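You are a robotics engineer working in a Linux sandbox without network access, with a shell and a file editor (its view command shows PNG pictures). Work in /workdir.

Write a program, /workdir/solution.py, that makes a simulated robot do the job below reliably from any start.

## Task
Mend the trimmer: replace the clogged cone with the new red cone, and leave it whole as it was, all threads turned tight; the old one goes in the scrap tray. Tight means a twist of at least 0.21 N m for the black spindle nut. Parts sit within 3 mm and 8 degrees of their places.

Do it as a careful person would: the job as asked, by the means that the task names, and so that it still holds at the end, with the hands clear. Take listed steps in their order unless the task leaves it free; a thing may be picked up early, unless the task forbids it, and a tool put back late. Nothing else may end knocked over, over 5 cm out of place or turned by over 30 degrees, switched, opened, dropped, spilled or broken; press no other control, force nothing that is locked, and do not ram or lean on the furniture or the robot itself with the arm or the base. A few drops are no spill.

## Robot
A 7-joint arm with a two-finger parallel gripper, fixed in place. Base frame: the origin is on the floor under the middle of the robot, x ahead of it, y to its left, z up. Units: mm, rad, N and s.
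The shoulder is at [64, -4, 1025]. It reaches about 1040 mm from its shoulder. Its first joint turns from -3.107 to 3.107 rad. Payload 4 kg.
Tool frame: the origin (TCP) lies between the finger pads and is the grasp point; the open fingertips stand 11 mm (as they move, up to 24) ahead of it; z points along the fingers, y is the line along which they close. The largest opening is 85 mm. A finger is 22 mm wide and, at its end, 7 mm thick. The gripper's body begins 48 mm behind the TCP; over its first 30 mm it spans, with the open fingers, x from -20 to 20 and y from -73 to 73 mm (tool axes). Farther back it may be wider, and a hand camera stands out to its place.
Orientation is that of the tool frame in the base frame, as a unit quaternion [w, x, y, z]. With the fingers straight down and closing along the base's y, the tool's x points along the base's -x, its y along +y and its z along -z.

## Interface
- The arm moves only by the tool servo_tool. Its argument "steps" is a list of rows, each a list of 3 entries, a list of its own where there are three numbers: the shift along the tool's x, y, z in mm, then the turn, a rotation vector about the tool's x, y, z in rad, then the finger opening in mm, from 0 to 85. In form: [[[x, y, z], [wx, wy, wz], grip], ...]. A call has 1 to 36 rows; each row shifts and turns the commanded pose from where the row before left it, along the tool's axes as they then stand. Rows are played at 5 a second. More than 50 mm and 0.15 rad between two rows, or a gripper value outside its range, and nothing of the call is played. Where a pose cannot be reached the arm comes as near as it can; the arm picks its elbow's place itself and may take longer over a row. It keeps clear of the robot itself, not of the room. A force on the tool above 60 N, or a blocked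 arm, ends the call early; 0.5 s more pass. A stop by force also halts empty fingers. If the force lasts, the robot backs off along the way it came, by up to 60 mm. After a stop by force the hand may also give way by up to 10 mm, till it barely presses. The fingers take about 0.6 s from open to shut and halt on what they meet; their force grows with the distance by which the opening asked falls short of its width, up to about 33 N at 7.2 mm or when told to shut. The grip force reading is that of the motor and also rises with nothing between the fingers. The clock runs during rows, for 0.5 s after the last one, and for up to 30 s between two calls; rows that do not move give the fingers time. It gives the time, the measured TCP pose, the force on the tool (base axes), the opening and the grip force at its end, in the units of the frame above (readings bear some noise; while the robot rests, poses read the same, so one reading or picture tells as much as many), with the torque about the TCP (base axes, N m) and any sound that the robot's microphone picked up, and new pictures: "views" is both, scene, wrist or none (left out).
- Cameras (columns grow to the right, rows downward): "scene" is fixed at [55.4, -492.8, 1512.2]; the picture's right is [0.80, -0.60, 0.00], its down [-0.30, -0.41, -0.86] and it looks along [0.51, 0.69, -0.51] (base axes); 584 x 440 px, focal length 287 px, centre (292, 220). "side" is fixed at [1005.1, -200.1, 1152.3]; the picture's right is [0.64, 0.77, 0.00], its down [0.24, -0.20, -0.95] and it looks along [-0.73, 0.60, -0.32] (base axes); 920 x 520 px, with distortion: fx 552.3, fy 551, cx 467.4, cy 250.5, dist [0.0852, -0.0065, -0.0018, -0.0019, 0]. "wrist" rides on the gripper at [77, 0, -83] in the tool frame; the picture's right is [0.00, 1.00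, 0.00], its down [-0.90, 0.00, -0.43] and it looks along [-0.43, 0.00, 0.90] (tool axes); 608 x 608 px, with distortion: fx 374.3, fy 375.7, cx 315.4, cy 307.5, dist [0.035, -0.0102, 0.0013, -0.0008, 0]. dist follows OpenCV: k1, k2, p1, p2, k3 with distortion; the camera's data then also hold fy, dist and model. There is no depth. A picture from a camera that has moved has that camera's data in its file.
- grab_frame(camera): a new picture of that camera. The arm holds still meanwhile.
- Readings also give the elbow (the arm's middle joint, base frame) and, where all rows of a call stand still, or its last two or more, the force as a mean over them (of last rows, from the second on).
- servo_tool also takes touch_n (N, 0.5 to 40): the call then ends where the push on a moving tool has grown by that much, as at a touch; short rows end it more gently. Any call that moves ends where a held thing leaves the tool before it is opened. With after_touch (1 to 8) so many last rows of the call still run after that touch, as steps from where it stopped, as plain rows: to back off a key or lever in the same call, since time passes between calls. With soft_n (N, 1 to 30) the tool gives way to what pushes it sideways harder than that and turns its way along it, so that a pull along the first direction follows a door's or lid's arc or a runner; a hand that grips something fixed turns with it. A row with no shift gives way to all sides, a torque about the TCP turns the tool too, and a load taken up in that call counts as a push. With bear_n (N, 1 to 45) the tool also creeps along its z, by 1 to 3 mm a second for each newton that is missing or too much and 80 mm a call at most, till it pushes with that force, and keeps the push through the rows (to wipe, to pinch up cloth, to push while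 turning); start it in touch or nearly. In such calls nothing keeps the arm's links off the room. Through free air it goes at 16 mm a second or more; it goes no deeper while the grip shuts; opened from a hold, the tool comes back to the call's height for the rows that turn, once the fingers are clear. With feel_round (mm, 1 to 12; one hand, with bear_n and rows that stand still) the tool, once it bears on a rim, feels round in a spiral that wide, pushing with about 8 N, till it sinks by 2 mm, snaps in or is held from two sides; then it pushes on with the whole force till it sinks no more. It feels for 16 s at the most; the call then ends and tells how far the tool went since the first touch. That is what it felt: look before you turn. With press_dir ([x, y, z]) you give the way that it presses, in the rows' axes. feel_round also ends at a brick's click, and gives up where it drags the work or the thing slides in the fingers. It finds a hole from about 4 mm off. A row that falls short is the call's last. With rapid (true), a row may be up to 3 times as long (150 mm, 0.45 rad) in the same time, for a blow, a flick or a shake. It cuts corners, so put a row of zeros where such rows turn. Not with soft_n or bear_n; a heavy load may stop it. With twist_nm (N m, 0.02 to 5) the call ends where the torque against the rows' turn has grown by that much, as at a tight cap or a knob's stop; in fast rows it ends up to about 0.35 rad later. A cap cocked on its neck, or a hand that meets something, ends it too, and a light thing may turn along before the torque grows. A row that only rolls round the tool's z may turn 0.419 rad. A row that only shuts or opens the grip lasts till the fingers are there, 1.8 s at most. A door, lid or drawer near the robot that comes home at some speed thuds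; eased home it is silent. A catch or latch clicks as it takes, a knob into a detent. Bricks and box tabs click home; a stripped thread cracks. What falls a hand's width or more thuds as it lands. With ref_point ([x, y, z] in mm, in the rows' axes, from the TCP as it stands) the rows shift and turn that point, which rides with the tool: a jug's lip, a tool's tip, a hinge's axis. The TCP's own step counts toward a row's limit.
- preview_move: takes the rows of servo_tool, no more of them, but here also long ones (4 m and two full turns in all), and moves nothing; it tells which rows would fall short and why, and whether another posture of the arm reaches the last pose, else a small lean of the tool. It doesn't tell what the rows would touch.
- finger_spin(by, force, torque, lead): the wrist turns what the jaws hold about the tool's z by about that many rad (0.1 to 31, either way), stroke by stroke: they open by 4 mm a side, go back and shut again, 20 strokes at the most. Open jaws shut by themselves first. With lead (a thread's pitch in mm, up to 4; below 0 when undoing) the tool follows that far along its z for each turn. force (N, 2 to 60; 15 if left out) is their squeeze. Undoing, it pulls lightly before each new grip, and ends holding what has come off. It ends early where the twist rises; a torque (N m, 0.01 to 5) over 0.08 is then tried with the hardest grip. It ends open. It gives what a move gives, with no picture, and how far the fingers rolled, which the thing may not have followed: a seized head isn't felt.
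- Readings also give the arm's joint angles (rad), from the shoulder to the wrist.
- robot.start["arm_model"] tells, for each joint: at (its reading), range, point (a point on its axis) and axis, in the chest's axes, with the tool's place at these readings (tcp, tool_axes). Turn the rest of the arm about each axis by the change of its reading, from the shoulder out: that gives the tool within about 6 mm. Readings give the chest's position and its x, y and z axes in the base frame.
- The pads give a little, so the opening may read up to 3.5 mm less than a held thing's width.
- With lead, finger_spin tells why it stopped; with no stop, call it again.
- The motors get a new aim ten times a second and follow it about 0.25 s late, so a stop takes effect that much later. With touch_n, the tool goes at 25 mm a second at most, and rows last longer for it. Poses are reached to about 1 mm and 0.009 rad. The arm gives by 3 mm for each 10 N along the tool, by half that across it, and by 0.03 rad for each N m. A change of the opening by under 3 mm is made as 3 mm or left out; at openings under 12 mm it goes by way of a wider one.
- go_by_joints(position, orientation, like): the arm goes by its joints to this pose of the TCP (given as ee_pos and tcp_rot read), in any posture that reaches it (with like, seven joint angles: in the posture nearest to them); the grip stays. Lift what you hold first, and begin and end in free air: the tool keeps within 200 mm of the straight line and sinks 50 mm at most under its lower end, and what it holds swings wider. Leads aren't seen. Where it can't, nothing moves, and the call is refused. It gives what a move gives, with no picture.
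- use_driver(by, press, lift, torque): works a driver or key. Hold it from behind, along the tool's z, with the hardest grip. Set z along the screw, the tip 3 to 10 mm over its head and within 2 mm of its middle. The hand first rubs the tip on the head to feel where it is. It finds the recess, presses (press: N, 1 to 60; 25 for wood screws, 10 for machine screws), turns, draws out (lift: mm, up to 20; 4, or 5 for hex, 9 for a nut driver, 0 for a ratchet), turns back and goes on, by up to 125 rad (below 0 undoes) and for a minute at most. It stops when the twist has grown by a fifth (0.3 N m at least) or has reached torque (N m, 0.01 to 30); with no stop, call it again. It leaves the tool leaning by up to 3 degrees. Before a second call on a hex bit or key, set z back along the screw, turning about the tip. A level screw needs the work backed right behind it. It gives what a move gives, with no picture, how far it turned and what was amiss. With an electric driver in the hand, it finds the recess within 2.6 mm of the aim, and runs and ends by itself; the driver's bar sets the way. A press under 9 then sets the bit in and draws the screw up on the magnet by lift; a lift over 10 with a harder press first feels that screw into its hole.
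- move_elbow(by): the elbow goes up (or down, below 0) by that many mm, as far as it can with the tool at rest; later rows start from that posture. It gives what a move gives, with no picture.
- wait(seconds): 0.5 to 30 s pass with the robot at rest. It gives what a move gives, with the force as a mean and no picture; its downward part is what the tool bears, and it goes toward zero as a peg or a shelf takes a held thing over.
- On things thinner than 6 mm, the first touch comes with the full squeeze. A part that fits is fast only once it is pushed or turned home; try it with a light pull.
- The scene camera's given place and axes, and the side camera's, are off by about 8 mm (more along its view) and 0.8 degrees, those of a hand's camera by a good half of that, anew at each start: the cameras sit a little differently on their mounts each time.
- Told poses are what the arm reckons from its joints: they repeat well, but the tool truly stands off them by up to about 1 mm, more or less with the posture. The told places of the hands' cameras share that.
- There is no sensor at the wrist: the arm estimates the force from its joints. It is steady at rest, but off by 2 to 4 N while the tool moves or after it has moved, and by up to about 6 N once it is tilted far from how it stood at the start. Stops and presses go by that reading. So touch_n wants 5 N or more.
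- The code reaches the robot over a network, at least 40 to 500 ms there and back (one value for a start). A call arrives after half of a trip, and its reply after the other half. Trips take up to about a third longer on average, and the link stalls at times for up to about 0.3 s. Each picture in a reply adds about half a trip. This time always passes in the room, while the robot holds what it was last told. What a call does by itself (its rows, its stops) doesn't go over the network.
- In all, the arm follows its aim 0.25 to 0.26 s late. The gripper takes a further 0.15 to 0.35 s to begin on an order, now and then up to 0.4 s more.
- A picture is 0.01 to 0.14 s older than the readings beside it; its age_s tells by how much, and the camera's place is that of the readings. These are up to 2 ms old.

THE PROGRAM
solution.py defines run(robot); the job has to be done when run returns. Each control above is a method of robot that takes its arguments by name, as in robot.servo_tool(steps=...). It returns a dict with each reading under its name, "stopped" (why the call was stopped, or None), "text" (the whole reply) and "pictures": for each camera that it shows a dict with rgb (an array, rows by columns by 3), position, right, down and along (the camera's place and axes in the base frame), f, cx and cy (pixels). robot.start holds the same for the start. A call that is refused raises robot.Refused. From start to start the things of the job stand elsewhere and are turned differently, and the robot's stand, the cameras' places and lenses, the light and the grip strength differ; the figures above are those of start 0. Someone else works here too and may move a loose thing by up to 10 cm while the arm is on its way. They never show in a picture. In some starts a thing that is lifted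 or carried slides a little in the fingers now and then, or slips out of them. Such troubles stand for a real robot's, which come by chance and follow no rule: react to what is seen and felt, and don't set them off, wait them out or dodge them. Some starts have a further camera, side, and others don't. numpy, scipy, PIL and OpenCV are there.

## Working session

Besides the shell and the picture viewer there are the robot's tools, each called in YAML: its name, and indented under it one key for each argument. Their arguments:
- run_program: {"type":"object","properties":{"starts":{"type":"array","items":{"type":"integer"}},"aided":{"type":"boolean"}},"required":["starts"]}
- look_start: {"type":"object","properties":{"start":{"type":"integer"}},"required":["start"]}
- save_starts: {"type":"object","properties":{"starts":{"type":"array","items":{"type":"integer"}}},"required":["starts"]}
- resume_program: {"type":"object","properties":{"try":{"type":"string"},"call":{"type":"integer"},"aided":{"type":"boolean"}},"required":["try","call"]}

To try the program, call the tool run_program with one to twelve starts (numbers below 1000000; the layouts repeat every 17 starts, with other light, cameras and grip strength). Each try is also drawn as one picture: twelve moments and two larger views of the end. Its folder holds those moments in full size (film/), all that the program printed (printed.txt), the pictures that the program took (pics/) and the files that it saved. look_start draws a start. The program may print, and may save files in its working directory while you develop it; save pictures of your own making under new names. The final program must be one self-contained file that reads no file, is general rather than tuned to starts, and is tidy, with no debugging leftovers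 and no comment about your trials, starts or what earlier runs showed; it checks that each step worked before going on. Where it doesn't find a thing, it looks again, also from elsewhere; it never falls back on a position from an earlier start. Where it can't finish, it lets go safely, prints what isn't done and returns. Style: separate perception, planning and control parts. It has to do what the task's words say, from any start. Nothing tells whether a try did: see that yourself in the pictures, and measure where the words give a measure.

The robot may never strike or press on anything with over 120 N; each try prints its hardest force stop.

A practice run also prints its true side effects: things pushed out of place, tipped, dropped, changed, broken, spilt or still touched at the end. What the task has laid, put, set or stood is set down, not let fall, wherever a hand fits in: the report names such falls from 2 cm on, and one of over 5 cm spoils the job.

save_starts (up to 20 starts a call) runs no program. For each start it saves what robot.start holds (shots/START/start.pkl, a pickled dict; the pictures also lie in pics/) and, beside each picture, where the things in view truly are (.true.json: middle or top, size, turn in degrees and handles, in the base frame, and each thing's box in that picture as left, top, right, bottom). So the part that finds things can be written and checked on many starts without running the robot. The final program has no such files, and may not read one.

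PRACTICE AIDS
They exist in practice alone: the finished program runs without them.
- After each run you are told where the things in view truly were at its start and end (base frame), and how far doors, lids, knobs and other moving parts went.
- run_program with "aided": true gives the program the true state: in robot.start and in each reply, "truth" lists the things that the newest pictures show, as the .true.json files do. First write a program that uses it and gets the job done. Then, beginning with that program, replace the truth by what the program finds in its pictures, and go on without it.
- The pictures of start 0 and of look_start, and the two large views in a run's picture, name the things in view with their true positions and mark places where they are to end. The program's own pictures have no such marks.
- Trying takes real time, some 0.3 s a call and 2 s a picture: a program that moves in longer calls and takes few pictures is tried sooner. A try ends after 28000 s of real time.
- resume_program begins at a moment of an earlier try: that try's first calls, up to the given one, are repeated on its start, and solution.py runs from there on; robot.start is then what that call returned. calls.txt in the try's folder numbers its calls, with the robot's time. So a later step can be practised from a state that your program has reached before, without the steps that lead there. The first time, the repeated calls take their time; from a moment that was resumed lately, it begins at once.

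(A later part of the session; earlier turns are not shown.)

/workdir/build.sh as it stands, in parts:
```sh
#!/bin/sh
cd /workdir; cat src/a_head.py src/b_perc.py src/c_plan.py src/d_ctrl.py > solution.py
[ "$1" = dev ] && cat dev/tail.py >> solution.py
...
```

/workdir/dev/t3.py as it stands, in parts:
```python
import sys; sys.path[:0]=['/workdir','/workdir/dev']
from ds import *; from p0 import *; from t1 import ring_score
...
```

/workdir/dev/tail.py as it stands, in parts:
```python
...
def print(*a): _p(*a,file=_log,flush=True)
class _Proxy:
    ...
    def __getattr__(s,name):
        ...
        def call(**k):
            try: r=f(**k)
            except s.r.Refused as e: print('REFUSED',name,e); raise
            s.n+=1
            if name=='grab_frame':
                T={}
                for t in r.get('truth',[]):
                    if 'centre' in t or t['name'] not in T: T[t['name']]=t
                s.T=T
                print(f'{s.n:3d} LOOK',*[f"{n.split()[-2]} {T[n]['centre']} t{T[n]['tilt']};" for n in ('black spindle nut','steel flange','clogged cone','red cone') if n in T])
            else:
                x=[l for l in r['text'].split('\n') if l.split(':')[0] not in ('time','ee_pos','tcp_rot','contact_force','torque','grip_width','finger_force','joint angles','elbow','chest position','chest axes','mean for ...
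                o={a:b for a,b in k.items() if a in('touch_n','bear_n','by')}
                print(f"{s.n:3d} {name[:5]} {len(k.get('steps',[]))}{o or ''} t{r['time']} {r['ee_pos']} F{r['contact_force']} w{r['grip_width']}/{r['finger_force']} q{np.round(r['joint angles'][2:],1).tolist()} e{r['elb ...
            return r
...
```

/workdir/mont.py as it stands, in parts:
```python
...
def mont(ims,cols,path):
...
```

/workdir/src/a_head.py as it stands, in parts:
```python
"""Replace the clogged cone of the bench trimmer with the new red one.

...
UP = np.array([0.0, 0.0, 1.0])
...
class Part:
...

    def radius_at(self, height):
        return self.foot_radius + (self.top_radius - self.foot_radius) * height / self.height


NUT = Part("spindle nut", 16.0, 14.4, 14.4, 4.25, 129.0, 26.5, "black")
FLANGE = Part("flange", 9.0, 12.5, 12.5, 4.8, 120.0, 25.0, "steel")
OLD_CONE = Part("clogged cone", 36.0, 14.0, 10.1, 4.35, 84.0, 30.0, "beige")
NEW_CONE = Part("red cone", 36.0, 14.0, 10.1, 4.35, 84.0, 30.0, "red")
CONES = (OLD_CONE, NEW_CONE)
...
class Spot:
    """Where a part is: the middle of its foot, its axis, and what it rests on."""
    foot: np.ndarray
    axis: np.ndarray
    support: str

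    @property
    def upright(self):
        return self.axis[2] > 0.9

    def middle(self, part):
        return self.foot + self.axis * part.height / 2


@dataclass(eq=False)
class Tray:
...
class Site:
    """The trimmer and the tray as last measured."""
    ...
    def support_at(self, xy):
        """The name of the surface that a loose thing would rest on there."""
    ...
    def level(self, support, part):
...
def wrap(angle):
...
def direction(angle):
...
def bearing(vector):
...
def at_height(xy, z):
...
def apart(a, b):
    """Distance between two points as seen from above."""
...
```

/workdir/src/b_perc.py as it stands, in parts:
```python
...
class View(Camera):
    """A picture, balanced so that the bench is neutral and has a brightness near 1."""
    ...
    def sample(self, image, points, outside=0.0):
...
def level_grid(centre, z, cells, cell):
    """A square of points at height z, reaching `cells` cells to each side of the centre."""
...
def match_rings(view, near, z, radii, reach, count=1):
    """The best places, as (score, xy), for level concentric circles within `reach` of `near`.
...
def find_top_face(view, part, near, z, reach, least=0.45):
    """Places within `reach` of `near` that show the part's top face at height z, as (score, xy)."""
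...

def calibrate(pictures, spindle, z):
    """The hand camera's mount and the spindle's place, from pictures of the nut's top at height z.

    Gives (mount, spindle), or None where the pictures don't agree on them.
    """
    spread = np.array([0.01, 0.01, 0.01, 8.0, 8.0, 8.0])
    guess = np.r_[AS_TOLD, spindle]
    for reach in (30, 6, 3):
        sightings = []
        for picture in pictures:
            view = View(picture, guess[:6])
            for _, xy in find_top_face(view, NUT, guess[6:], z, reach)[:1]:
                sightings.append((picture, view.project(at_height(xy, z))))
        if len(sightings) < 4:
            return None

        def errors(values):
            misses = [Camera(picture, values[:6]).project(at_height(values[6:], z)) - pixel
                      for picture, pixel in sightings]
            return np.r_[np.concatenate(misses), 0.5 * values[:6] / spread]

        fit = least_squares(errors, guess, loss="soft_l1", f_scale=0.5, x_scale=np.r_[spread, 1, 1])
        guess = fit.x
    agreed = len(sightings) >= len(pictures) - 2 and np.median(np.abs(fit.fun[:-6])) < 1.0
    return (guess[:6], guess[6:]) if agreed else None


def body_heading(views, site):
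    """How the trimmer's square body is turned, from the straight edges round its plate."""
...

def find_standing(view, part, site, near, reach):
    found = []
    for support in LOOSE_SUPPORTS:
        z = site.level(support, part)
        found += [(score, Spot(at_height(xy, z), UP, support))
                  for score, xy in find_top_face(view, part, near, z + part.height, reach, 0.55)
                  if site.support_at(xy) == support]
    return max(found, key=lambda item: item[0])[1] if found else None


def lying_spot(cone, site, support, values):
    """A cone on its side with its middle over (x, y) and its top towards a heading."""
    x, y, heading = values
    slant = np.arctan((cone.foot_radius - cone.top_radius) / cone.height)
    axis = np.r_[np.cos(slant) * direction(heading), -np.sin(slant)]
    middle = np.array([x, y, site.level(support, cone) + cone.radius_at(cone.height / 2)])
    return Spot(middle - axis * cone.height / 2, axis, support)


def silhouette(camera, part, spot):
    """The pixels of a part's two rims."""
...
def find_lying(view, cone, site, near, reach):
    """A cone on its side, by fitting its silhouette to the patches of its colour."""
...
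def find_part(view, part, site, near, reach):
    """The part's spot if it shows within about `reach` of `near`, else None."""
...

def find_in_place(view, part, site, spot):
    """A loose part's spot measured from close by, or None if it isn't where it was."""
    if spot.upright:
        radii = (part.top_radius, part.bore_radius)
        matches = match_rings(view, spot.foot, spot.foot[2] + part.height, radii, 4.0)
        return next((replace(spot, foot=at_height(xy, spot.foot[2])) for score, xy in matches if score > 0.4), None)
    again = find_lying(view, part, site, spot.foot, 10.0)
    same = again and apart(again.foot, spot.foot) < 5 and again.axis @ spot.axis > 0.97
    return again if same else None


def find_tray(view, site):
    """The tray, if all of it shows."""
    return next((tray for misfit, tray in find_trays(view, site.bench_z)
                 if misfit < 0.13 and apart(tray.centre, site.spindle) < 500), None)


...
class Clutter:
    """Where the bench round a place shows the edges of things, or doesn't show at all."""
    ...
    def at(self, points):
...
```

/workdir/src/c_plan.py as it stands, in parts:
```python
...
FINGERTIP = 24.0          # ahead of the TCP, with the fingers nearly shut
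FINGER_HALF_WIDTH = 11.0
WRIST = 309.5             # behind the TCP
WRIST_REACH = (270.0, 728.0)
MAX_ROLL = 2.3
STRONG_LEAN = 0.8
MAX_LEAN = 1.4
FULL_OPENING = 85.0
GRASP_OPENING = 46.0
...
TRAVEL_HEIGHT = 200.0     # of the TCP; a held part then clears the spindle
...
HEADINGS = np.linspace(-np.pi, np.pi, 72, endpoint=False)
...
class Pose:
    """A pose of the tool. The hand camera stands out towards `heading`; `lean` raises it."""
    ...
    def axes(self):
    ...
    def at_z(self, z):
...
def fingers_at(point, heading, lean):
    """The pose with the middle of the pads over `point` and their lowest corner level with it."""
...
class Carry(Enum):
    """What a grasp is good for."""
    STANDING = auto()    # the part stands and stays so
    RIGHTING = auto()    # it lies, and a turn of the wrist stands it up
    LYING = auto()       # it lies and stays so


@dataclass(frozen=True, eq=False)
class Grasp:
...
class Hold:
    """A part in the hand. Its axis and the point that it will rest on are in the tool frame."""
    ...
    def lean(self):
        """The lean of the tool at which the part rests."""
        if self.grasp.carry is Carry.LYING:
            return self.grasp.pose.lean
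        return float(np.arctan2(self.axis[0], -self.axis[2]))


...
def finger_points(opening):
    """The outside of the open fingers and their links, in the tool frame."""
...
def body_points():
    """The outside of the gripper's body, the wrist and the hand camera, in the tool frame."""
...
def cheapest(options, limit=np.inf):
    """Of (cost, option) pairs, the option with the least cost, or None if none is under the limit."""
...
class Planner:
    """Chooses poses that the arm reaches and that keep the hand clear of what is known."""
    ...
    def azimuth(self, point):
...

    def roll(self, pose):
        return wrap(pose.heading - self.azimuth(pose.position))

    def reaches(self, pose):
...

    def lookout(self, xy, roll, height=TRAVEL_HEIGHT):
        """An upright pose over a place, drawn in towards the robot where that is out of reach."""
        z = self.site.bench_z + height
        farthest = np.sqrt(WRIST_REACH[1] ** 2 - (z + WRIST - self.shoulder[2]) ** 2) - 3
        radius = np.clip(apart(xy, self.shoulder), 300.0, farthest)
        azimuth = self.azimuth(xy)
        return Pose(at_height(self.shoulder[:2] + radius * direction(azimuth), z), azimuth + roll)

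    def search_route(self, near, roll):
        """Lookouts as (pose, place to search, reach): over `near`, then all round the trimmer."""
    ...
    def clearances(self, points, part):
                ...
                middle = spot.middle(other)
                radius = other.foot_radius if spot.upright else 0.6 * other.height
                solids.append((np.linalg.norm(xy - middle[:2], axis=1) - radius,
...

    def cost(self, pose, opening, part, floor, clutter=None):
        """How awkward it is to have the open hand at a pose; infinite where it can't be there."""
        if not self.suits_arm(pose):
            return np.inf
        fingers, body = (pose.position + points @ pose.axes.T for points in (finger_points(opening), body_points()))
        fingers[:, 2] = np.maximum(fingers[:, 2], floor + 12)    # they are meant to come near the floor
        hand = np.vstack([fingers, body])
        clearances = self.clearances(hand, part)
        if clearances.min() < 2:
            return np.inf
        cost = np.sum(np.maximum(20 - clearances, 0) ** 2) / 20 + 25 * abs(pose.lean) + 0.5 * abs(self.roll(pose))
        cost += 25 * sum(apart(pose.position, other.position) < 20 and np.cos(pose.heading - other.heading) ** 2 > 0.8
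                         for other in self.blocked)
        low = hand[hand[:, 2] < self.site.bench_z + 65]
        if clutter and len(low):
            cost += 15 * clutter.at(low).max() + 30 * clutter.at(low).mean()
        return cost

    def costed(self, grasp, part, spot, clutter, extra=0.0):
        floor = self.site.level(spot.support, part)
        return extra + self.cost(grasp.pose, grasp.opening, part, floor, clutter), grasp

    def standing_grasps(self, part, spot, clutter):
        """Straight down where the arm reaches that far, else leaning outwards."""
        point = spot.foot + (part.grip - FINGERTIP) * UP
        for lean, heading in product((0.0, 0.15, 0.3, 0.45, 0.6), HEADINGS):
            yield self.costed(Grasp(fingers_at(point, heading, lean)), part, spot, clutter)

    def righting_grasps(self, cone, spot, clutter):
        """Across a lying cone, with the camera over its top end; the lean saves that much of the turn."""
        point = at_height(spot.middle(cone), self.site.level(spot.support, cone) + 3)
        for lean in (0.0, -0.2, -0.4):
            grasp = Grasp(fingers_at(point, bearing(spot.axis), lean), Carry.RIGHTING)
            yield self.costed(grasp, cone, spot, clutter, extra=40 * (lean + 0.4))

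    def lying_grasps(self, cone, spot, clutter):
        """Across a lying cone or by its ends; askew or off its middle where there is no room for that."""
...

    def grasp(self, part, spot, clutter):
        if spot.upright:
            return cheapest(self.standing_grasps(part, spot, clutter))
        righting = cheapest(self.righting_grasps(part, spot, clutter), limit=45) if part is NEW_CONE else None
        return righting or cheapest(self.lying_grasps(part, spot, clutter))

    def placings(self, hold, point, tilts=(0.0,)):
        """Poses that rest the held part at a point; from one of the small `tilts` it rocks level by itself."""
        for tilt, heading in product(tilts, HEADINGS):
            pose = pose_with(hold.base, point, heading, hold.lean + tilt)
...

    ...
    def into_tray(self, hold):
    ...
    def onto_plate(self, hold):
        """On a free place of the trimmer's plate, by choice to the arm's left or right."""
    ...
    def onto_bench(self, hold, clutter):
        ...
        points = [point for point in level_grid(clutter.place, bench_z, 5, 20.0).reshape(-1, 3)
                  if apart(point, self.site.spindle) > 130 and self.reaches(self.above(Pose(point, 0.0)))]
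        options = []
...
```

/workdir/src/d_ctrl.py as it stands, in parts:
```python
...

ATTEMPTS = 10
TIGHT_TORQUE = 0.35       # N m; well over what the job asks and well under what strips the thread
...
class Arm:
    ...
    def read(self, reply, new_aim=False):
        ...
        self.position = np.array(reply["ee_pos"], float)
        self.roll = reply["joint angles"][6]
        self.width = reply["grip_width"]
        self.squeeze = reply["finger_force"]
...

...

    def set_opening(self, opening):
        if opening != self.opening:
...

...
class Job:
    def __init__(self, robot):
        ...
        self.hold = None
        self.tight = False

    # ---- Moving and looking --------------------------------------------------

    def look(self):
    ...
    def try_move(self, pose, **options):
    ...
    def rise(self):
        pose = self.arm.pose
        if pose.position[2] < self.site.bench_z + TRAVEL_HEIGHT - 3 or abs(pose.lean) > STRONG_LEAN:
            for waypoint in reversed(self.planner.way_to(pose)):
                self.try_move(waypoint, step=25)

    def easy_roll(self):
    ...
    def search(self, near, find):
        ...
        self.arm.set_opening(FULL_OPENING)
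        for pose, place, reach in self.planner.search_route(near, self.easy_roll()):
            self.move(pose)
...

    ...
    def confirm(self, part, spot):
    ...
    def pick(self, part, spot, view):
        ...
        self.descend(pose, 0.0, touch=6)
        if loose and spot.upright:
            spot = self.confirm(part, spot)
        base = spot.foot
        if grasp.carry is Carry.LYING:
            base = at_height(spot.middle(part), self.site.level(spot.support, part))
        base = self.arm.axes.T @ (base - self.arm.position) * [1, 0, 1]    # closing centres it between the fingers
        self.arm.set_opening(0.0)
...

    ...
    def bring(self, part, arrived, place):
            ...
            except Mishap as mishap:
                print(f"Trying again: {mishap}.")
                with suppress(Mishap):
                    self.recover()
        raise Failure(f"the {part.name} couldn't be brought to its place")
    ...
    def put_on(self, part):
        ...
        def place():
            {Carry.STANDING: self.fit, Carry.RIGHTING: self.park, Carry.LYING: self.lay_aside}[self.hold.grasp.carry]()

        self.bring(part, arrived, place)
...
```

```bash
cd /workdir; cat > dev/brief.sh <<'E'
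#!/bin/sh
# brief log from the first red cone hold on
sed -n '/HOLD red/,$p' runs/$1/log.txt | grep -E 'Trying|Stopped|Done|HOLD|FORCED|find_part|LOOK|Error|REFUSED' | sed -E 's/LOOK.*(red \[[^;]*;).*/LOOK \1/' | awk '/LOOK/{l=$0;next} /find_part/{print l, $0;next} {print}' | sed -E "s/ +/ /g; s/find_part //" | cut -c1-170
E
chmod +x dev/brief.sh; dev/brief.sh 013_start51 | head -48; echo; dev/brief.sh 013_start55 | head -60
```

```text
 HOLD red cone STANDING [-0. 0. 29.] 0.0 0.0 25.5
 FORCED DROP 0.26
Trying again: forced drop.
109 LOOK red [429.0, 436.0, 752.0] t96; ('red cone', ('bench', [434.8, 419.5, 753.9], [-0.34, 0.93, -0.11]))
111 LOOK red [429.0, 436.0, 752.0] t96; ('red cone', ('bench', [435.2, 420.2, 753.9], [-0.37, 0.92, -0.11]))
 HOLD red cone RIGHTING [-14.2 0. 23. ] -0.4 1.28 26.5
128 LOOK red [473.0, 339.0, 838.0] t0; ('red cone', ('plate', [472.7, 340.4, 819.9], ''))
 HOLD red cone STANDING [-0.1 -0. 29.7] 0.0 0.0 25.2
 FORCED DROP 0.22
Trying again: forced drop.
141 LOOK red [458.0, 546.0, 758.0] t0; ('red cone', ('bench', [458.1, 547.2, 739.9], ''))
143 LOOK red [458.0, 546.0, 758.0] t0; ('red cone', ('bench', [456.6, 547.4, 739.9], ''))
 HOLD red cone STANDING [-3.1 0. 31.5] 0.15 0.15 25.2
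Trying again: the red cone slipped out of the fingers.
155 LOOK red [478.0, 541.0, 752.0] t96; ('red cone', ('bench', [460.4, 547.9, 753.9], [0.95, -0.3, -0.11]))
Trying again: the hand met something on its way down.
164 LOOK red [478.0, 541.0, 752.0] t96; ('red cone', ('bench', [460.1, 547.5, 753.9], [0.95, -0.3, -0.11]))
 HOLD red cone LYING [ 0.2 -0. 26.6] 0.0 0.0 36.0
181 LOOK red [309.0, 649.0, 752.0] t96; ('red cone', ('bench', [294.2, 659.1, 753.9], [0.84, -0.54, -0.11]))
Trying again: the hand didn't get where it was going.
185 LOOK red [309.0, 649.0, 752.0] t96; ('red cone', ('bench', [293.5, 659.3, 753.9], [0.84, -0.54, -0.11]))
Trying again: the hand didn't get where it was going.
189 LOOK red [309.0, 649.0, 752.0] t96; ('red cone', ('bench', [293.2, 659.3, 753.9], [0.84, -0.53, -0.11]))
Trying again: the hand didn't get where it was going.
193 LOOK red [309.0, 649.0, 752.0] t96; ('red cone', ('bench', [293.0, 659.6, 753.9], [0.84, -0.53, -0.11]))
 HOLD red cone RIGHTING [-14.8 0. 23.8] -0.4 1.28 26.5
Trying again: the red cone slipped out of the fingers.
203 LOOK red [216.0, 690.0, 758.0] t0; ('red cone', ('bench', [214.7, 692.2, 739.9], ''))
205 LOOK red [216.0, 690.0, 758.0] t0; ('red cone', ('bench', [215.4, 691.4, 739.9], ''))
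 HOLD red cone STANDING [-3.3 0. 31.2] 0.15 0.15 25.5
 FORCED DROP 0.6
Trying again: forced drop.
218 LOOK red [427.0, 449.0, 752.0] t96; ('red cone', ('bench', [408.7, 457.5, 753.9], [0.92, -0.38, -0.11]))
220 LOOK red [427.0, 449.0, 752.0] t96; ('red cone', ('bench', [408.8, 457.1, 753.9], [0.92, -0.37, -0.11]))
 HOLD red cone LYING [ 3.5 0. 28.3] -0.2 -0.2 26.5
Trying again: the red cone slipped out of the fingers.
231 LOOK red [427.0, 452.0, 758.0] t180; ('red cone', None)
233 LOOK red [427.0, 452.0, 758.0] t180; ('red cone', None)
235 LOOK red [427.0, 452.0, 758.0] t180; ('red cone', None)
237 LOOK red [427.0, 452.0, 758.0] t180; ('red cone', None)
239 LOOK red [427.0, 452.0, 758.0] t180; ('red cone', None)
241 LOOK red [427.0, 452.0, 758.0] t180; ('red cone', None)
243 LOOK red [427.0, 452.0, 758.0] t180; ('red cone', None)
245 LOOK red [427.0, 452.0, 758.0] t180; ('red cone', None)
247 LOOK red [427.0, 452.0, 758.0] t180; ('red cone', ('plate', [497.4, 433.7, 819.9], ''))
249 LOOK red [427.0, 452.0, 758.0] t180; ('red cone', None)
251 LOOK red [427.0, 452.0, 758.0] t180; ('red cone', None)
253 LOOK red [427.0, 452.0, 758.0] t180; ('red cone', None)

 HOLD red cone STANDING [-0. 0. 29.6] 0.0 0.0 26.0
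 FORCED DROP -0.06
Trying again: forced drop.
103 LOOK red [412.0, 574.0, 752.0] t96; ('red cone', ('bench', [394.1, 569.3, 754.5], [0.95, 0.28, -0.11]))
105 LOOK red [412.0, 574.0, 752.0] t96; ('red cone', ('bench', [393.6, 568.8, 754.5], [0.95, 0.28, -0.11]))
 HOLD red cone RIGHTING [-17.7 -0. 13.5] 0.0 1.68 26.0
122 LOOK red [508.0, 439.0, 838.0] t0; ('red cone', ('plate', [506.7, 439.4, 820.5], ''))
 HOLD red cone STANDING [ 0.3 0. 29.7] 0.0 0.0 26.0
 FORCED DROP 0.66
Trying again: forced drop.
135 LOOK red [261.0, 562.0, 752.0] t96; ('red cone', None)
137 LOOK red [261.0, 562.0, 752.0] t96; ('red cone', None)
139 LOOK red [261.0, 562.0, 752.0] t96; ('red cone', None)
141 LOOK red [261.0, 562.0, 752.0] t96; ('red cone', ('bench', [242.6, 567.5, 754.5], [0.95, -0.28, -0.11]))
143 LOOK red [261.0, 562.0, 752.0] t96; ('red cone', ('bench', [243.0, 567.9, 754.5], [0.95, -0.3, -0.11]))
 HOLD red cone RIGHTING [-14.8 0. 23. ] -0.4 1.28 26.8
160 LOOK red [515.0, 441.0, 838.0] t0; ('red cone', ('plate', [513.8, 441.5, 820.5], ''))
 HOLD red cone STANDING [ 0.4 -0. 29.6] 0.0 0.0 26.0
 FORCED DROP 0.74
Trying again: forced drop.
173 LOOK red [508.0, 447.0, 832.0] t96; ('red cone', ('plate', [499.5, 463.2, 834.5], [0.39, -0.91, -0.11]))
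175 LOOK red [508.0, 447.0, 832.0] t96; ('red cone', ('plate', [499.8, 463.2, 834.5], [0.38, -0.92, -0.11]))
 HOLD red cone LYING [ 0.3 0. 27.1] 0.0 0.0 36.0
192 LOOK red [344.0, 640.0, 752.0] t96; ('red cone', ('bench', [329.7, 651.9, 754.5], [0.75, -0.65, -0.11]))
Trying again: the hand didn't get where it was going.
196 LOOK red [344.0, 640.0, 752.0] t96; ('red cone', ('bench', [330.1, 651.9, 754.5], [0.75, -0.66, -0.11]))
Trying again: the hand didn't get where it was going.
200 LOOK red [344.0, 640.0, 752.0] t96; ('red cone', ('bench', [329.8, 652.4, 754.5], [0.74, -0.66, -0.11]))
 HOLD red cone RIGHTING [-15.3 -0. 22.8] -0.4 1.28 26.4
217 LOOK red [510.0, 441.0, 838.0] t0; ('red cone', ('plate', [509.1, 441.4, 820.5], ''))
 HOLD red cone STANDING [ 0.3 -0. 29.9] 0.0 0.0 26.0
 FORCED DROP 0.5
Trying again: forced drop.
230 LOOK red [463.0, 507.0, 758.0] t0; ('red cone', ('bench', [462.5, 507.1, 740.5], ''))
232 LOOK red [463.0, 507.0, 758.0] t0; ('red cone', ('bench', [462.2, 507.2, 740.5], ''))
Stopped: the hand can't get at the red cone. Not done: put on the red cone; put on the flange; screw the nut on tight.
```

```bash
cd /workdir && L=runs/013_start51/log.txt; for r in '11[2-9]|12[0-7]' '15[6-9]|16[0-2]' '18[2-4]|19[4-9]'; do grep -E "^($r) " $L | grep -v LOOK | cut -c1-210; echo; done; grep -E "^(19[3-9]|20[0-3]) " runs/013_start55/log.txt | grep -v LOOK | cut -c1-210
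```

```text
112 servo 9 t395.5 [426.6, 441.1, 940.1] F[-1.6, 0.7, 0.5] w85.3/0.0 q[-0.3, 0.8, 0.5, 1.7, 0.8] e1279 
113 servo 1 t397.1 [426.6, 441.0, 940.2] F[-1.6, 0.8, 0.3] w46.2/0.1 q[-0.3, 0.8, 0.5, 1.7, 0.8] e1279 
114 servo 4{'touch_n': 8} t402.8 [426.8, 441.1, 812.9] F[-0.5, -1.1, 0.0] w46.2/0.0 q[-0.3, 1.0, 0.5, 1.4, 0.7] e1237 
116 servo 2{'touch_n': 6} t405.6 [427.5, 440.4, 769.5] F[-0.9, 0.1, 0.3] w46.2/0.1 q[-0.3, 1.0, 0.6, 1.3, 0.7] e1215 
117 servo 1 t407.2 [427.5, 440.4, 769.6] F[-1.1, -0.1, 0.6] w26.5/43.0 q[-0.3, 1.0, 0.6, 1.3, 0.7] e1215 
118 servo 7 t409.4 [427.8, 441.1, 940.4] F[-0.4, -1.2, -1.3] w26.5/43.3 q[-0.3, 0.8, 0.5, 1.7, 0.8] e1280 
119 servo 15 t413.1 [454.2, 338.5, 939.6] F[-0.5, -0.1, -2.0] w26.5/43.1 q[0.0, 1.4, -0.0, 1.2, -0.7] e1376 
120 servo 10 t417.8 [454.7, 338.6, 939.5] F[0.8, 0.9, -0.8] w25.8/42.8 q[-0.3, 2.2, 1.8, 1.4, -2.9] e1327 
121 servo 2{'touch_n': 8} t421.3 [454.7, 339.0, 867.1] F[-0.2, -0.7, -0.5] w25.8/43.1 q[-0.3, 2.1, 1.9, 1.5, -3.0] e1261 
122 servo 19{'touch_n': 6} t425.3 [454.2, 338.7, 841.3] F[-0.9, 0.1, 0.4] w25.8/43.2 q[-0.4, 2.1, 1.9, 1.6, -3.1] e1225 stopped in row 17: the force on the tool changed by as much as was asked; the commanded po
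123 servo 1 t426.5 [454.1, 338.8, 841.4] F[-0.8, 0.2, -0.2] w45.6/0.0 q[-0.4, 2.1, 1.9, 1.6, -3.1] e1227 
124 servo 4 t428.0 [455.7, 338.1, 939.9] F[-0.1, 0.4, -1.7] w45.6/0.0 q[-0.4, 2.2, 1.8, 1.5, -2.8] e1320 
125 servo 10 t430.8 [453.9, 339.3, 939.6] F[-0.7, -1.2, 0.1] w45.6/0.1 q[-1.0, 1.4, 0.7, 1.3, -1.2] e1318 
126 servo 1 t432.2 [454.3, 339.0, 939.7] F[-0.5, -1.1, 0.1] w85.3/0.1 q[-1.0, 1.4, 0.7, 1.3, -1.2] e1318 
127 servo 4 t433.7 [455.0, 338.7, 939.4] F[-0.5, -1.4, -0.3] w85.3/0.0 q[-0.9, 1.4, 0.6, 1.3, -1.7] e1333 

156 servo 4 t479.1 [478.3, 542.0, 940.6] F[-0.8, -0.5, 0.3] w85.3/0.0 q[-0.8, 0.4, 0.8, 1.7, -1.4] e1199 
157 servo 1 t480.4 [477.6, 542.4, 939.6] F[-0.3, -0.6, 0.9] w45.9/0.1 q[-0.8, 0.4, 0.8, 1.7, -1.4] e1198 
158 servo 4{'touch_n': 8} t486.2 [477.4, 542.5, 813.8] F[-0.9, -2.3, 6.0] w45.9/0.0 q[-0.9, 0.7, 0.8, 1.4, -1.5] e1163 
160 servo 2{'touch_n': 6} t487.7 [478.5, 543.2, 814.0] F[-0.9, -1.2, 1.2] w45.9/0.1 q[-0.9, 0.7, 0.8, 1.4, -1.5] e1165 stopped in row 1: the force on the tool changed by as much as was asked; the commanded pose
161 servo 6 t489.5 [477.5, 542.8, 939.4] F[0.5, 0.4, -0.7] w45.9/0.0 q[-0.8, 0.4, 0.8, 1.7, -1.4] e1199 
162 servo 1 t490.8 [477.9, 542.6, 939.6] F[0.4, 0.9, -0.7] w85.3/0.1 q[-0.8, 0.4, 0.8, 1.7, -1.4] e1199 

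182 servo 11 t532.9 [305.8, 642.4, 939.1] F[-0.2, -0.1, -0.3] w85.3/0.1 q[-0.8, 0.0, 0.8, 1.9, -0.5] e1157 out of reach, approached as far as the arm can: row 2 (row 2: joint 4 at its end (1 is at the should
183 servo 10 t533.8 [304.8, 641.2, 938.5] F[-0.9, -0.2, -0.4] w85.3/0.0 q[-0.8, 0.1, 0.8, 1.9, -0.6] e1161 out of reach, approached as far as the arm can: row 1 (row 1: joint 4 at its end (1 is at the should
184 servo 1 t534.8 [307.9, 642.6, 939.8] F[-1.9, 0.2, 0.1] w85.3/0.1 q[-0.9, 0.3, 0.9, 1.8, -0.7] e1186 
194 servo 6 t546.7 [312.3, 647.4, 940.2] F[-1.1, -1.7, -0.5] w85.3/0.1 q[-1.3, 0.5, 0.8, 1.6, -1.9] e1167 
195 servo 1 t548.1 [312.0, 647.5, 940.3] F[-1.4, -1.6, -0.6] w46.2/0.0 q[-1.3, 0.5, 0.8, 1.6, -1.9] e1167 
196 servo 4{'touch_n': 8} t553.8 [311.7, 647.8, 813.2] F[-0.7, -0.4, -1.4] w46.2/0.0 q[-1.3, 0.7, 0.9, 1.4, -1.9] e1105 
198 servo 2{'touch_n': 6} t557.3 [313.2, 647.5, 770.1] F[-1.4, -2.1, -0.6] w46.2/0.0 q[-1.3, 0.7, 0.9, 1.3, -1.9] e1084 
199 servo 1 t558.6 [313.3, 647.8, 770.2] F[-1.3, -2.4, -0.7] w26.5/42.6 q[-1.3, 0.7, 0.9, 1.3, -1.9] e1082 

193 servo 13 t614.9 [334.8, 623.7, 939.5] F[-1.0, -0.6, 0.1] w85.2/0.1 q[-0.5, 0.0, 0.4, 1.9, -0.6] e1158 out of reach, approached as far as the arm can: row 3 (row 3: joint 4 at its end (1 is at the should
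194 servo 10 t616.2 [333.9, 622.4, 939.6] F[0.4, -2.4, 1.3] w85.2/0.1 q[-0.5, 0.1, 0.4, 1.9, -0.6] e1161 out of reach, approached as far as the arm can: row 1 (row 1: joint 4 at its end (1 is at the should
195 servo 1 t617.4 [338.7, 630.1, 939.9] F[0.8, 0.3, -0.7] w85.2/0.1 q[-0.4, 0.3, 0.3, 1.7, -0.7] e1204 
197 servo 10 t620.3 [340.3, 630.1, 940.0] F[1.2, 1.2, 0.9] w85.2/0.2 q[-0.4, 0.0, 0.3, 1.9, -0.8] e1156 out of reach, approached as far as the arm can: row 2 (row 2: joint 4 at its end (1 is at the should
198 servo 9 t621.6 [339.4, 629.5, 940.0] F[1.1, 0.4, 1.7] w85.2/0.0 q[-0.4, 0.1, 0.3, 1.9, -0.8] e1161 out of reach, approached as far as the arm can: row 1 (row 1: joint 4 at its end (1 is at the should
199 servo 1 t622.7 [340.0, 630.1, 939.6] F[0.6, -2.0, 0.0] w85.2/0.0 q[-0.4, 0.3, 0.3, 1.7, -0.9] e1205 
201 servo 9 t628.9 [345.6, 635.6, 941.1] F[0.7, -0.2, 0.4] w85.2/0.1 q[-1.4, 0.6, 0.9, 1.5, -2.0] e1169 
202 servo 1 t630.6 [345.6, 635.6, 940.7] F[0.3, -0.3, 0.4] w46.4/0.0 q[-1.4, 0.6, 0.9, 1.5, -2.0] e1169 
203 servo 4{'touch_n': 8} t636.6 [346.9, 637.1, 813.0] F[-0.8, 0.4, 1.6] w46.4/0.0 q[-1.3, 0.8, 1.0, 1.3, -2.1] e1103 
```

```bash
cd /workdir && cat > dev/lib.py <<'E'
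import sys,re,json,glob,ast; sys.path[:0]=['/workdir','/workdir/dev']
exec(''.join(open(f'/workdir/src/{n}.py').read() for n in ('a_head','b_perc','c_plan')))
from mont import mont
NAME={NUT:'black spindle nut',FLANGE:'steel flange',OLD_CONE:'clogged cone',NEW_CONE:'red cone'}
SHOULDER=np.array([60.,0,1025])
def load_pic(p):
    d=json.load(open(p[:-4]+'.json')); d['rgb']=cv2.imread(p)[...,::-1]; return d
def run_data(run):
    """mount, site, [(call, picture path, {name:(centre,tilt)})]"""
    L=open(f'/workdir/runs/{run}/log.txt').read().split('\n')
    c=[l for l in L if 'calibrate' in l][-1]
    m,n,z=ast.literal_eval(re.sub(r'np.float64\(([^)]*)\)',r'\1',c.split('calibrate')[1].strip()))
    looks=[l for l in L if ' LOOK' in l]
    pics=sorted(glob.glob(f'/workdir/runs/{run}/pics/*_wrist.png'),key=lambda p:int(p.split('/')[-1].split('_')[0]))[1:]
    out=[]
    for l,p in zip(looks,pics):
        T={a:(np.array(ast.literal_eval(b)),float(t)) for a,b,t in re.findall(r'(\w+) (\[[^\]]*\]) t(\d+)',l)}
        out.append((int(l.split()[0]),p,T))
    site=Site(np.array(n),z-145)
    views=[View(load_pic(p),np.array(m)) for _,p,_ in out[:10]]
    site.heading=body_heading(views,site)
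    site.tray=next(filter(None,(find_tray(v,site) for v in views)),None)
    return np.array(m),site,out
KEY={NUT:'spindle',FLANGE:'steel',OLD_CONE:'clogged',NEW_CONE:'red'}
E
cat > dev/t20.py <<'E'
from lib import *
m,site,looks=run_data('013_start51'); print(len(looks),site)
ims=[]
for call in (155,231):
    _,p,T=[l for l in looks if l[0]==call][0]
    v=View(load_pic(p),m); spot=find_part(v,NEW_CONE,site,T['red'][0],60) or Spot(T['red'][0]+18*UP,-UP,'bench')
    c=Clutter(v,spot.foot,site.bench_z,silhouette(v,NEW_CONE,spot))
    g=level_grid(spot.foot,site.bench_z,100,1.5)
    top=np.clip(v.sample(v.rgb,g)[...,::-1]*170,0,255).astype(np.uint8)
    top[...,1]=np.clip(top[...,1]+c.map*120,0,255)
    ims+= [cv2.imread(p),cv2.resize(top[::-1],(603,603))]
mont(ims,2,'/tmp/m.png')
E
cd dev && python t20.py
```

```text
499 Site(spindle=array([504.92, 365.86]), bench_z=739.9, heading=-0.7505164742469788, tray=Tray(centre=array([627.51086426, 220.17495728]), heading=np.float64(2.3542379323184908)))
```

View /tmp/m.png

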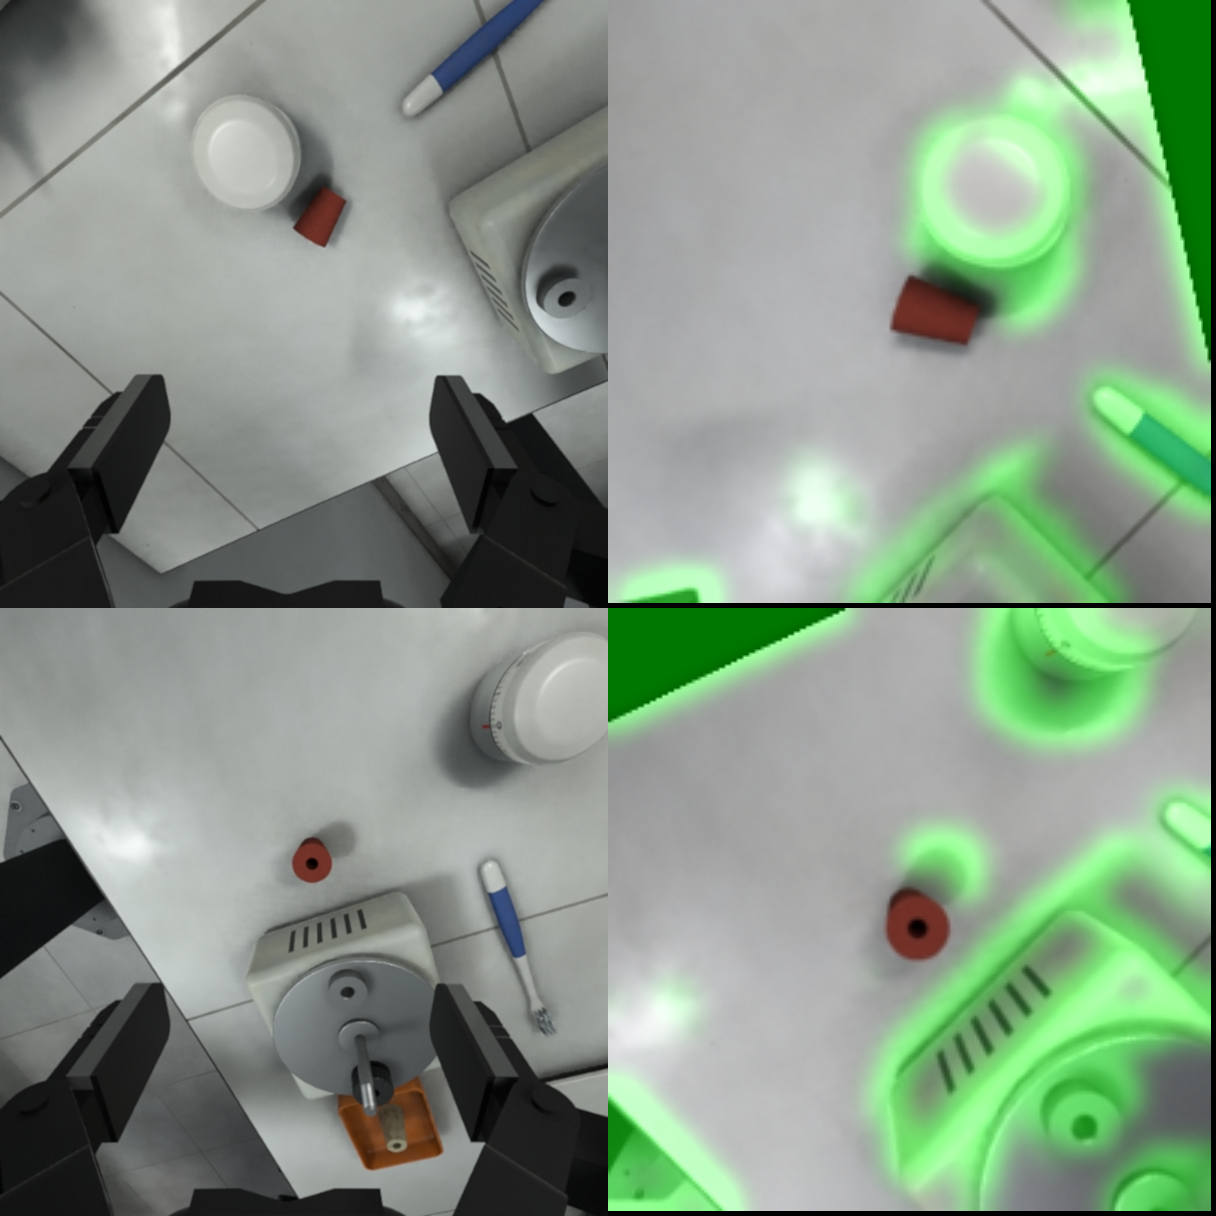

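```bash
cd /workdir && cat > dev/sub.py <<'E'
def sub(p,pairs):
    p='/workdir/'+p
    s=open(p).read()
    for a,b in pairs:
        assert s.count(a)==1,(p,a,s.count(a))
        s=s.replace(a,b)
    open(p,'w').write(s)
def between(p,a,b,new):
    p='/workdir/'+p
    s=open(p).read(); i=s.index(a); j=s.index(b,i)
    open(p,'w').write(s[:i]+new+s[j:])
E
cd dev && python - <<'E'
from sub import *
sub('src/a_head.py',[
('''    def radius_at(self, height):''','''    def flipped(self):
        return replace(self, foot_radius=self.top_radius, top_radius=self.foot_radius)

    def radius_at(self, height):'''),
('''    @property
    def upright(self):
        return self.axis[2] > 0.9
''','''    @property
    def upright(self):
        return self.axis[2] > 0.9

    @property
    def lying(self):
        return abs(self.axis[2]) < 0.9
'''),
])
between('src/b_perc.py','def find_standing(','def lying_spot(','''def find_standing(view, part, site, near, reach):
    """A loose part on its foot, or a cone on its head."""
    found = []
    for support, upright in product(LOOSE_SUPPORTS, (True, False) if part in CONES else (True,)):
        bottom = site.level(support, part)
        top = bottom + part.height
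        for score, xy in find_top_face(view, part if upright else part.flipped(), near, top, reach, 0.55):
            spot = Spot(at_height(xy, bottom), UP, support) if upright else Spot(at_height(xy, top), -UP, support)
            if site.support_at(xy) == support:
                found.append((score, spot))
    return max(found, key=lambda item: item[0])[1] if found else None


''')
between('src/b_perc.py','def find_in_place(','def find_tray(','''def find_in_place(view, part, site, spot):
    """A loose part's spot measured from close by, or None if it isn't where it was."""
    if spot.lying:
        again = find_lying(view, part, site, spot.foot, 10.0)
        return again if again and apart(again.foot, spot.foot) < 5 and again.axis @ spot.axis > 0.97 else None
    radii = (part.top_radius if spot.upright else part.foot_radius, part.bore_radius)
    matches = match_rings(view, spot.foot, site.level(spot.support, part) + part.height, radii, 4.0)
    return next((replace(spot, foot=at_height(xy, spot.foot[2])) for score, xy in matches if score > 0.4), None)


''')
sub('src/c_plan.py',[
('''WRIST = 309.5             # behind the TCP
WRIST_REACH = (270.0, 728.0)
MAX_ROLL = 2.3
STRONG_LEAN = 0.8
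MAX_LEAN = 1.4
''','''UPPER_ARM = 420.8
FOREARM = 314.4
WRIST = 309.5             # behind the TCP
WRIST_REACH = (270.0, 728.0)
WRIST_BEND = (0.3, 1.95)
MAX_ROLL = 2.35
MAX_LEAN = 1.4
'''),
('''    LYING = auto()       # it lies and stays so
''','''    LYING = auto()       # it lies and stays so
    TIPPING = auto()     # it stands on its head, and is tipped till it settles on its side
'''),
('''        if self.grasp.carry is Carry.LYING:
            return self.grasp.pose.lean
        return float(np.arctan2(self.axis[0], -self.axis[2]))
''','''        if self.grasp.carry is Carry.RIGHTING:
            return float(np.arctan2(self.axis[0], -self.axis[2]))
        return self.grasp.pose.lean + (TIPPING_ANGLE if self.grasp.carry is Carry.TIPPING else 0.0)
'''),
('FULL_OPENING = 85.0','TIPPING_ANGLE = 1.0\nFULL_OPENING = 85.0'),
('''                radius = other.foot_radius if spot.upright else 0.6 * other.height''','''                radius = 0.6 * other.height if spot.lying else other.foot_radius'''),
])
between('src/c_plan.py','    def roll(self, pose):','    def lookout(','''    def wrist_roll(self, pose):
        """The last joint's angle at a pose with the elbow up; infinite where the arm can't take that pose."""
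        x_axis, y_axis, z_axis = pose.axes.T
        wrist = pose.position - WRIST * z_axis - self.shoulder
        span = np.linalg.norm(wrist)
        if not WRIST_REACH[0] < span < WRIST_REACH[1]:
            return np.inf
        pitch = np.arcsin(wrist[2] / span) - np.arccos((span ** 2 + FOREARM ** 2 - UPPER_ARM ** 2) / (2 * span * FOREARM))
        forearm = np.r_[np.cos(pitch) * direction(bearing(wrist)), np.sin(pitch)]
        if not WRIST_BEND[0] < np.arccos(forearm @ z_axis) < WRIST_BEND[1]:
            return np.inf
        return float(np.arctan2(forearm @ y_axis, forearm @ x_axis))

    def above(self, pose):
        return pose.at_z(self.site.bench_z + TRAVEL_HEIGHT)

    def way_to(self, pose):
        """The poses at travel height that lead to a pose. The hand travels and turns upright, and leans last."""
        above = self.above(pose)
        if abs(pose.lean) < 0.05:
            return [above]
        return [self.lookout(pose.position, pose.heading - self.azimuth(pose.position)), above]

''')
between('src/c_plan.py','    def cost(self','    def righting_grasps(','''    def cost(self, pose, opening, part, floor, clutter=None):
        """How awkward it is to have the open hand at a pose; infinite where it can't be there."""
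        roll = max(abs(self.wrist_roll(step)) for step in [pose, *self.way_to(pose)])
        if roll > MAX_ROLL or abs(pose.lean) > MAX_LEAN:
            return np.inf
        fingers, body = (pose.position + points @ pose.axes.T for points in (finger_points(opening), body_points()))
        tips = fingers[fingers[:, 2] < floor + 35]
        fingers[:, 2] = np.maximum(fingers[:, 2], floor + 12)    # they are meant to come near the floor
        hand = np.vstack([fingers, body])
        clearances = self.clearances(hand, part)
        if clearances.min() < 2:
            return np.inf
        cost = np.sum(np.maximum(20 - clearances, 0) ** 2) / 20 + 25 * abs(pose.lean) + roll ** 2 / 2
        cost += 25 * sum(apart(pose.position, other.position) < 20 and np.cos(pose.heading - other.heading) ** 2 > 0.8
                         for other in self.blocked)
        if clutter:
            low = clutter.at(hand[hand[:, 2] < self.site.bench_z + 65])
            cost += 25 * clutter.at(tips).max() ** 2 + 15 * low.max() + 30 * low.mean()
        return cost

    def costed(self, grasp, part, spot, clutter, extra=0.0):
        floor = self.site.level(spot.support, part)
        return extra + self.cost(grasp.pose, grasp.opening, part, floor, clutter), grasp

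    def standing_grasps(self, part, spot, clutter, carry):
        """Straight down, else leaning to reach further, or leaning and off centre to keep clear of something."""
        point = at_height(spot.foot, self.site.level(spot.support, part) + part.grip - FINGERTIP)
        leans = (0.0, -0.15, -0.3) if carry is Carry.TIPPING else (0.0, -0.15, -0.3, 0.45, 0.6)
        for lean, heading, offset in product((0.15, 0.3, *leans), HEADINGS, (0, 4, -4)):
            pose = fingers_at(point + offset * np.r_[direction(heading), 0], heading, lean)
            yield self.costed(Grasp(pose, carry), part, spot, clutter, extra=3 * abs(offset))

''')
between('src/c_plan.py','    def grasp(self','    def placings(','''    def grasp(self, part, spot, clutter):
        """The best grasp; the red cone has to end upright, if need be by way of its side."""
        if not spot.lying:
            carry = Carry.TIPPING if part is NEW_CONE and not spot.upright else Carry.STANDING
            return cheapest(self.standing_grasps(part, spot, clutter, carry))
        righting = cheapest(self.righting_grasps(part, spot, clutter), limit=50) if part is NEW_CONE else None
        return righting or cheapest(self.lying_grasps(part, spot, clutter))

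''')
sub('src/c_plan.py',[(" and self.reaches(self.above(Pose(point, 0.0)))]"," and apart(self.lookout(point, 0.0).position, point) < 1]")])
sub('src/d_ctrl.py',[
("ATTEMPTS = 10","ATTEMPTS = 20"),
('''        self.roll = reply["joint angles"][6]
''','''        self.swivel, self.roll = reply["joint angles"][2], reply["joint angles"][6]
'''),
('''    def set_opening(self, opening):''','''    def keep_elbow_up(self):
        if abs(self.swivel) > 0.5:
            with suppress(self.robot.Refused):
                self.read(self.robot.move_elbow(by=200), new_aim=True)

    def set_opening(self, opening):'''),
('''        if pose.position[2] < self.site.bench_z + TRAVEL_HEIGHT - 3 or abs(pose.lean) > STRONG_LEAN:
            for waypoint in reversed(self.planner.way_to(pose)):
                self.try_move(waypoint, step=25)
''','''        if pose.position[2] < self.site.bench_z + TRAVEL_HEIGHT - 3 or abs(pose.lean) > 0.05:
            for waypoint in reversed(self.planner.way_to(pose)):
                self.try_move(waypoint, step=25)
        if self.hold is None:
            self.arm.keep_elbow_up()
'''),
('''        if loose and spot.upright:
            spot = self.confirm(part, spot)
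        base = spot.foot
        if grasp.carry is Carry.LYING:
            base = at_height(spot.middle(part), self.site.level(spot.support, part))
''','''        if loose and not spot.lying:
            spot = self.confirm(part, spot)
        base = at_height(spot.middle(part), self.site.level(spot.support, part))
        if grasp.carry is Carry.RIGHTING:
            base = spot.foot
'''),
('''            {Carry.STANDING: self.fit, Carry.RIGHTING: self.park, Carry.LYING: self.lay_aside}[self.hold.grasp.carry]()
''','''            {Carry.STANDING: self.fit, Carry.RIGHTING: self.park}.get(self.hold.grasp.carry, self.lay_aside)()
'''),
('''        for pose, place, reach in self.planner.search_route(near, self.easy_roll()):''',
 '''        roll = (self.easy_roll(), 1.0, -1.0)[self.mishaps % 3]    # a fresh angle after each mishap
        for pose, place, reach in self.planner.search_route(near, roll):'''),
("        self.tight = False\n\n    # ---- Moving","        self.tight = False\n        self.mishaps = 0\n\n    # ---- Moving"),
('''                print(f"Trying again: {mishap}.")
''','''                print(f"Trying again: {mishap}.")
                self.mishaps += 1
'''),
])
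E
cat > t21.py <<'E'
from lib import *
import time,pickle
pl=Planner(SHOULDER,Site(np.array([505.,364.]),740.,-np.pi/4))
for roll in (-2,-1,0.5,2): print(roll,round(pl.wrist_roll(Pose(np.array([454.7,338.6,939.5]),pl.azimuth([454.7,338.6])+roll,0)),2),end='; ')
print([ (r,round(pl.wrist_roll(Pose(np.array([454.7,338.6,839.5]),pl.azimuth([454.7,338.6])+r,1.28)),2)) for r in (-.4,-.7,-1,-1.3,-1.6,-1.9,-2.2)])
rng=np.random.default_rng(0)
from collections import Counter
tot=Counter()
for s in range(17):
    T={t['name']:t for t in json.load(open(glob.glob(f'/workdir/shots/{s}/pics/*scene.true.json')[0]))['things']} if 0 else None
    for f in glob.glob(f'/workdir/shots/{s}/pics/*.true.json'):
        d=json.load(open(f)); T=T or {}
        for t in (d if isinstance(d,list) else d.get('things',[])):
            if 'centre' in t or t['name'] not in T: T[t['name']]=t
    g=lambda n: np.array((T[n].get('centre') or T[n].get('middle') or T[n].get('top'))[:2],float)
    sp=g('black spindle nut'); tr=g('scrap tray'); hd=bearing(tr-sp)+0.079
    site=Site(sp,740.,hd,Tray(tr,hd+np.pi/2)); pl=Planner(SHOULDER,site)
    up=Grasp(Pose(np.zeros(3),0.))
    out=[]
    for part in (NUT,FLANGE):
        p=pl.onto_plate(Hold(part,up,part.grip*UP,-UP)); pl.spots[part]=Spot(at_height(p.position,820),UP,'plate')
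    p=pl.into_tray(Hold(OLD_CONE,up,30*UP,-UP)); out.append(('tray',round(apart(tr,SHOULDER)),p and round(p.lean,2)))
    home=Spot(at_height(g('red cone'),740),UP,'bench'); t0=time.time(); gr=pl.grasp(NEW_CONE,home,None); t0=time.time()-t0
    out.append(('red',round(apart(home.foot,SHOULDER)),gr.pose.lean,round(t0,1)))
    for lean in (0,-0.4):
        ly=lying_spot(NEW_CONE,site,'bench',(500,0,0)); gp=fingers_at(at_height([500,0],743),0,lean)
        h=Hold(NEW_CONE,Grasp(gp,Carry.RIGHTING),gp.axes.T@(ly.foot-gp.position),gp.axes.T@ly.axis)
        p=pl.onto_plate(h); out.append(p and (round(p.lean,2),round(wrap(p.heading-pl.azimuth(p.position)),2),round(pl.wrist_roll(p),2)))
    print(s,round(apart(sp,SHOULDER)),*out)
    pickle.dump((sp,hd,tr,home.foot),open(f'/tmp/lay{s}.pkl','wb'))
E
python t21.py
```

```text
-2 -2.0; -1 -1.0; 0.5 0.5; 2 2.0; [(-0.4, 2.91), (-0.7, 3.11), (-1, -2.9), (-1.3, -2.68), (-1.6, -2.53), (-1.9, inf), (-2.2, inf)]
0 575 ('tray', 610, 0.0) ('red', 698, 0.15, 0.7) (1.38, np.float64(-1.57), -2.22) (1.28, np.float64(-1.59), -2.22)
1 681 ('tray', 722, 0.15) ('red', 616, 0.0, 0.9) (1.38, np.float64(-1.43), -2.28) (1.28, np.float64(-1.53), -2.18)
2 575 ('tray', 610, 0.0) ('red', 626, 0.0, 0.9) (1.38, np.float64(-1.57), -2.22) (1.28, np.float64(-1.59), -2.22)
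3 594 ('tray', 657, 0.0) ('red', 519, 0.0, 0.9) (1.38, np.float64(-1.58), -2.1) (1.28, np.float64(-1.59), -2.12)
4 673 ('tray', 687, 0.0) ('red', 642, 0.0, 0.9) (1.38, np.float64(-1.4), -2.33) (1.28, np.float64(-1.5), -2.24)
5 533 ('tray', 588, 0.0) ('red', 489, 0.0, 0.9) (1.38, np.float64(-1.65), -2.33) (1.28, np.float64(-1.66), -2.33)
6 505 ('tray', 526, 0.0) ('red', 551, 0.0, 0.9) None None
7 524 ('tray', 529, 0.0) ('red', 414, 0.15, 0.7) (1.38, np.float64(-1.67), -2.35) (1.28, np.float64(-1.68), -2.35)
8 626 ('tray', 657, 0.0) ('red', 663, 0.0, 0.7) (1.38, np.float64(-1.58), -2.35) (1.28, np.float64(-1.6), -2.34)
9 605 ('tray', 620, 0.0) ('red', 634, 0.0, 0.7) (1.38, np.float64(-1.5), -2.16) (1.13, np.float64(-1.77), -2.33)
10 631 ('tray', 676, 0.0) ('red', 620, 0.0, 0.8) (1.38, np.float64(-1.59), -2.32) (1.28, np.float64(-1.6), -2.31)
11 643 ('tray', 700, 0.15) ('red', 667, 0.0, 0.7) (1.38, np.float64(-1.51), -2.34) (1.28, np.float64(-1.53), -2.33)
12 626 ('tray', 657, 0.0) ('red', 605, 0.0, 0.8) (1.38, np.float64(-1.58), -2.35) (1.28, np.float64(-1.6), -2.34)
13 626 ('tray', 657, 0.0) ('red', 603, 0.0, 0.8) (1.38, np.float64(-1.58), -2.35) (1.28, np.float64(-1.6), -2.34)
14 673 ('tray', 687, 0.0) ('red', 670, 0.0, 0.8) (1.38, np.float64(-1.4), -2.33) (1.28, np.float64(-1.5), -2.24)
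15 573 ('tray', 592, 0.0) ('red', 545, 0.0, 0.9) (1.38, np.float64(-1.57), -2.23) (1.28, np.float64(-1.59), -2.23)
16 673 ('tray', 687, 0.0) ('red', 754, 0.3, 0.4) (1.38, np.float64(-1.4), -2.33) (1.28, np.float64(-1.5), -2.24)
```

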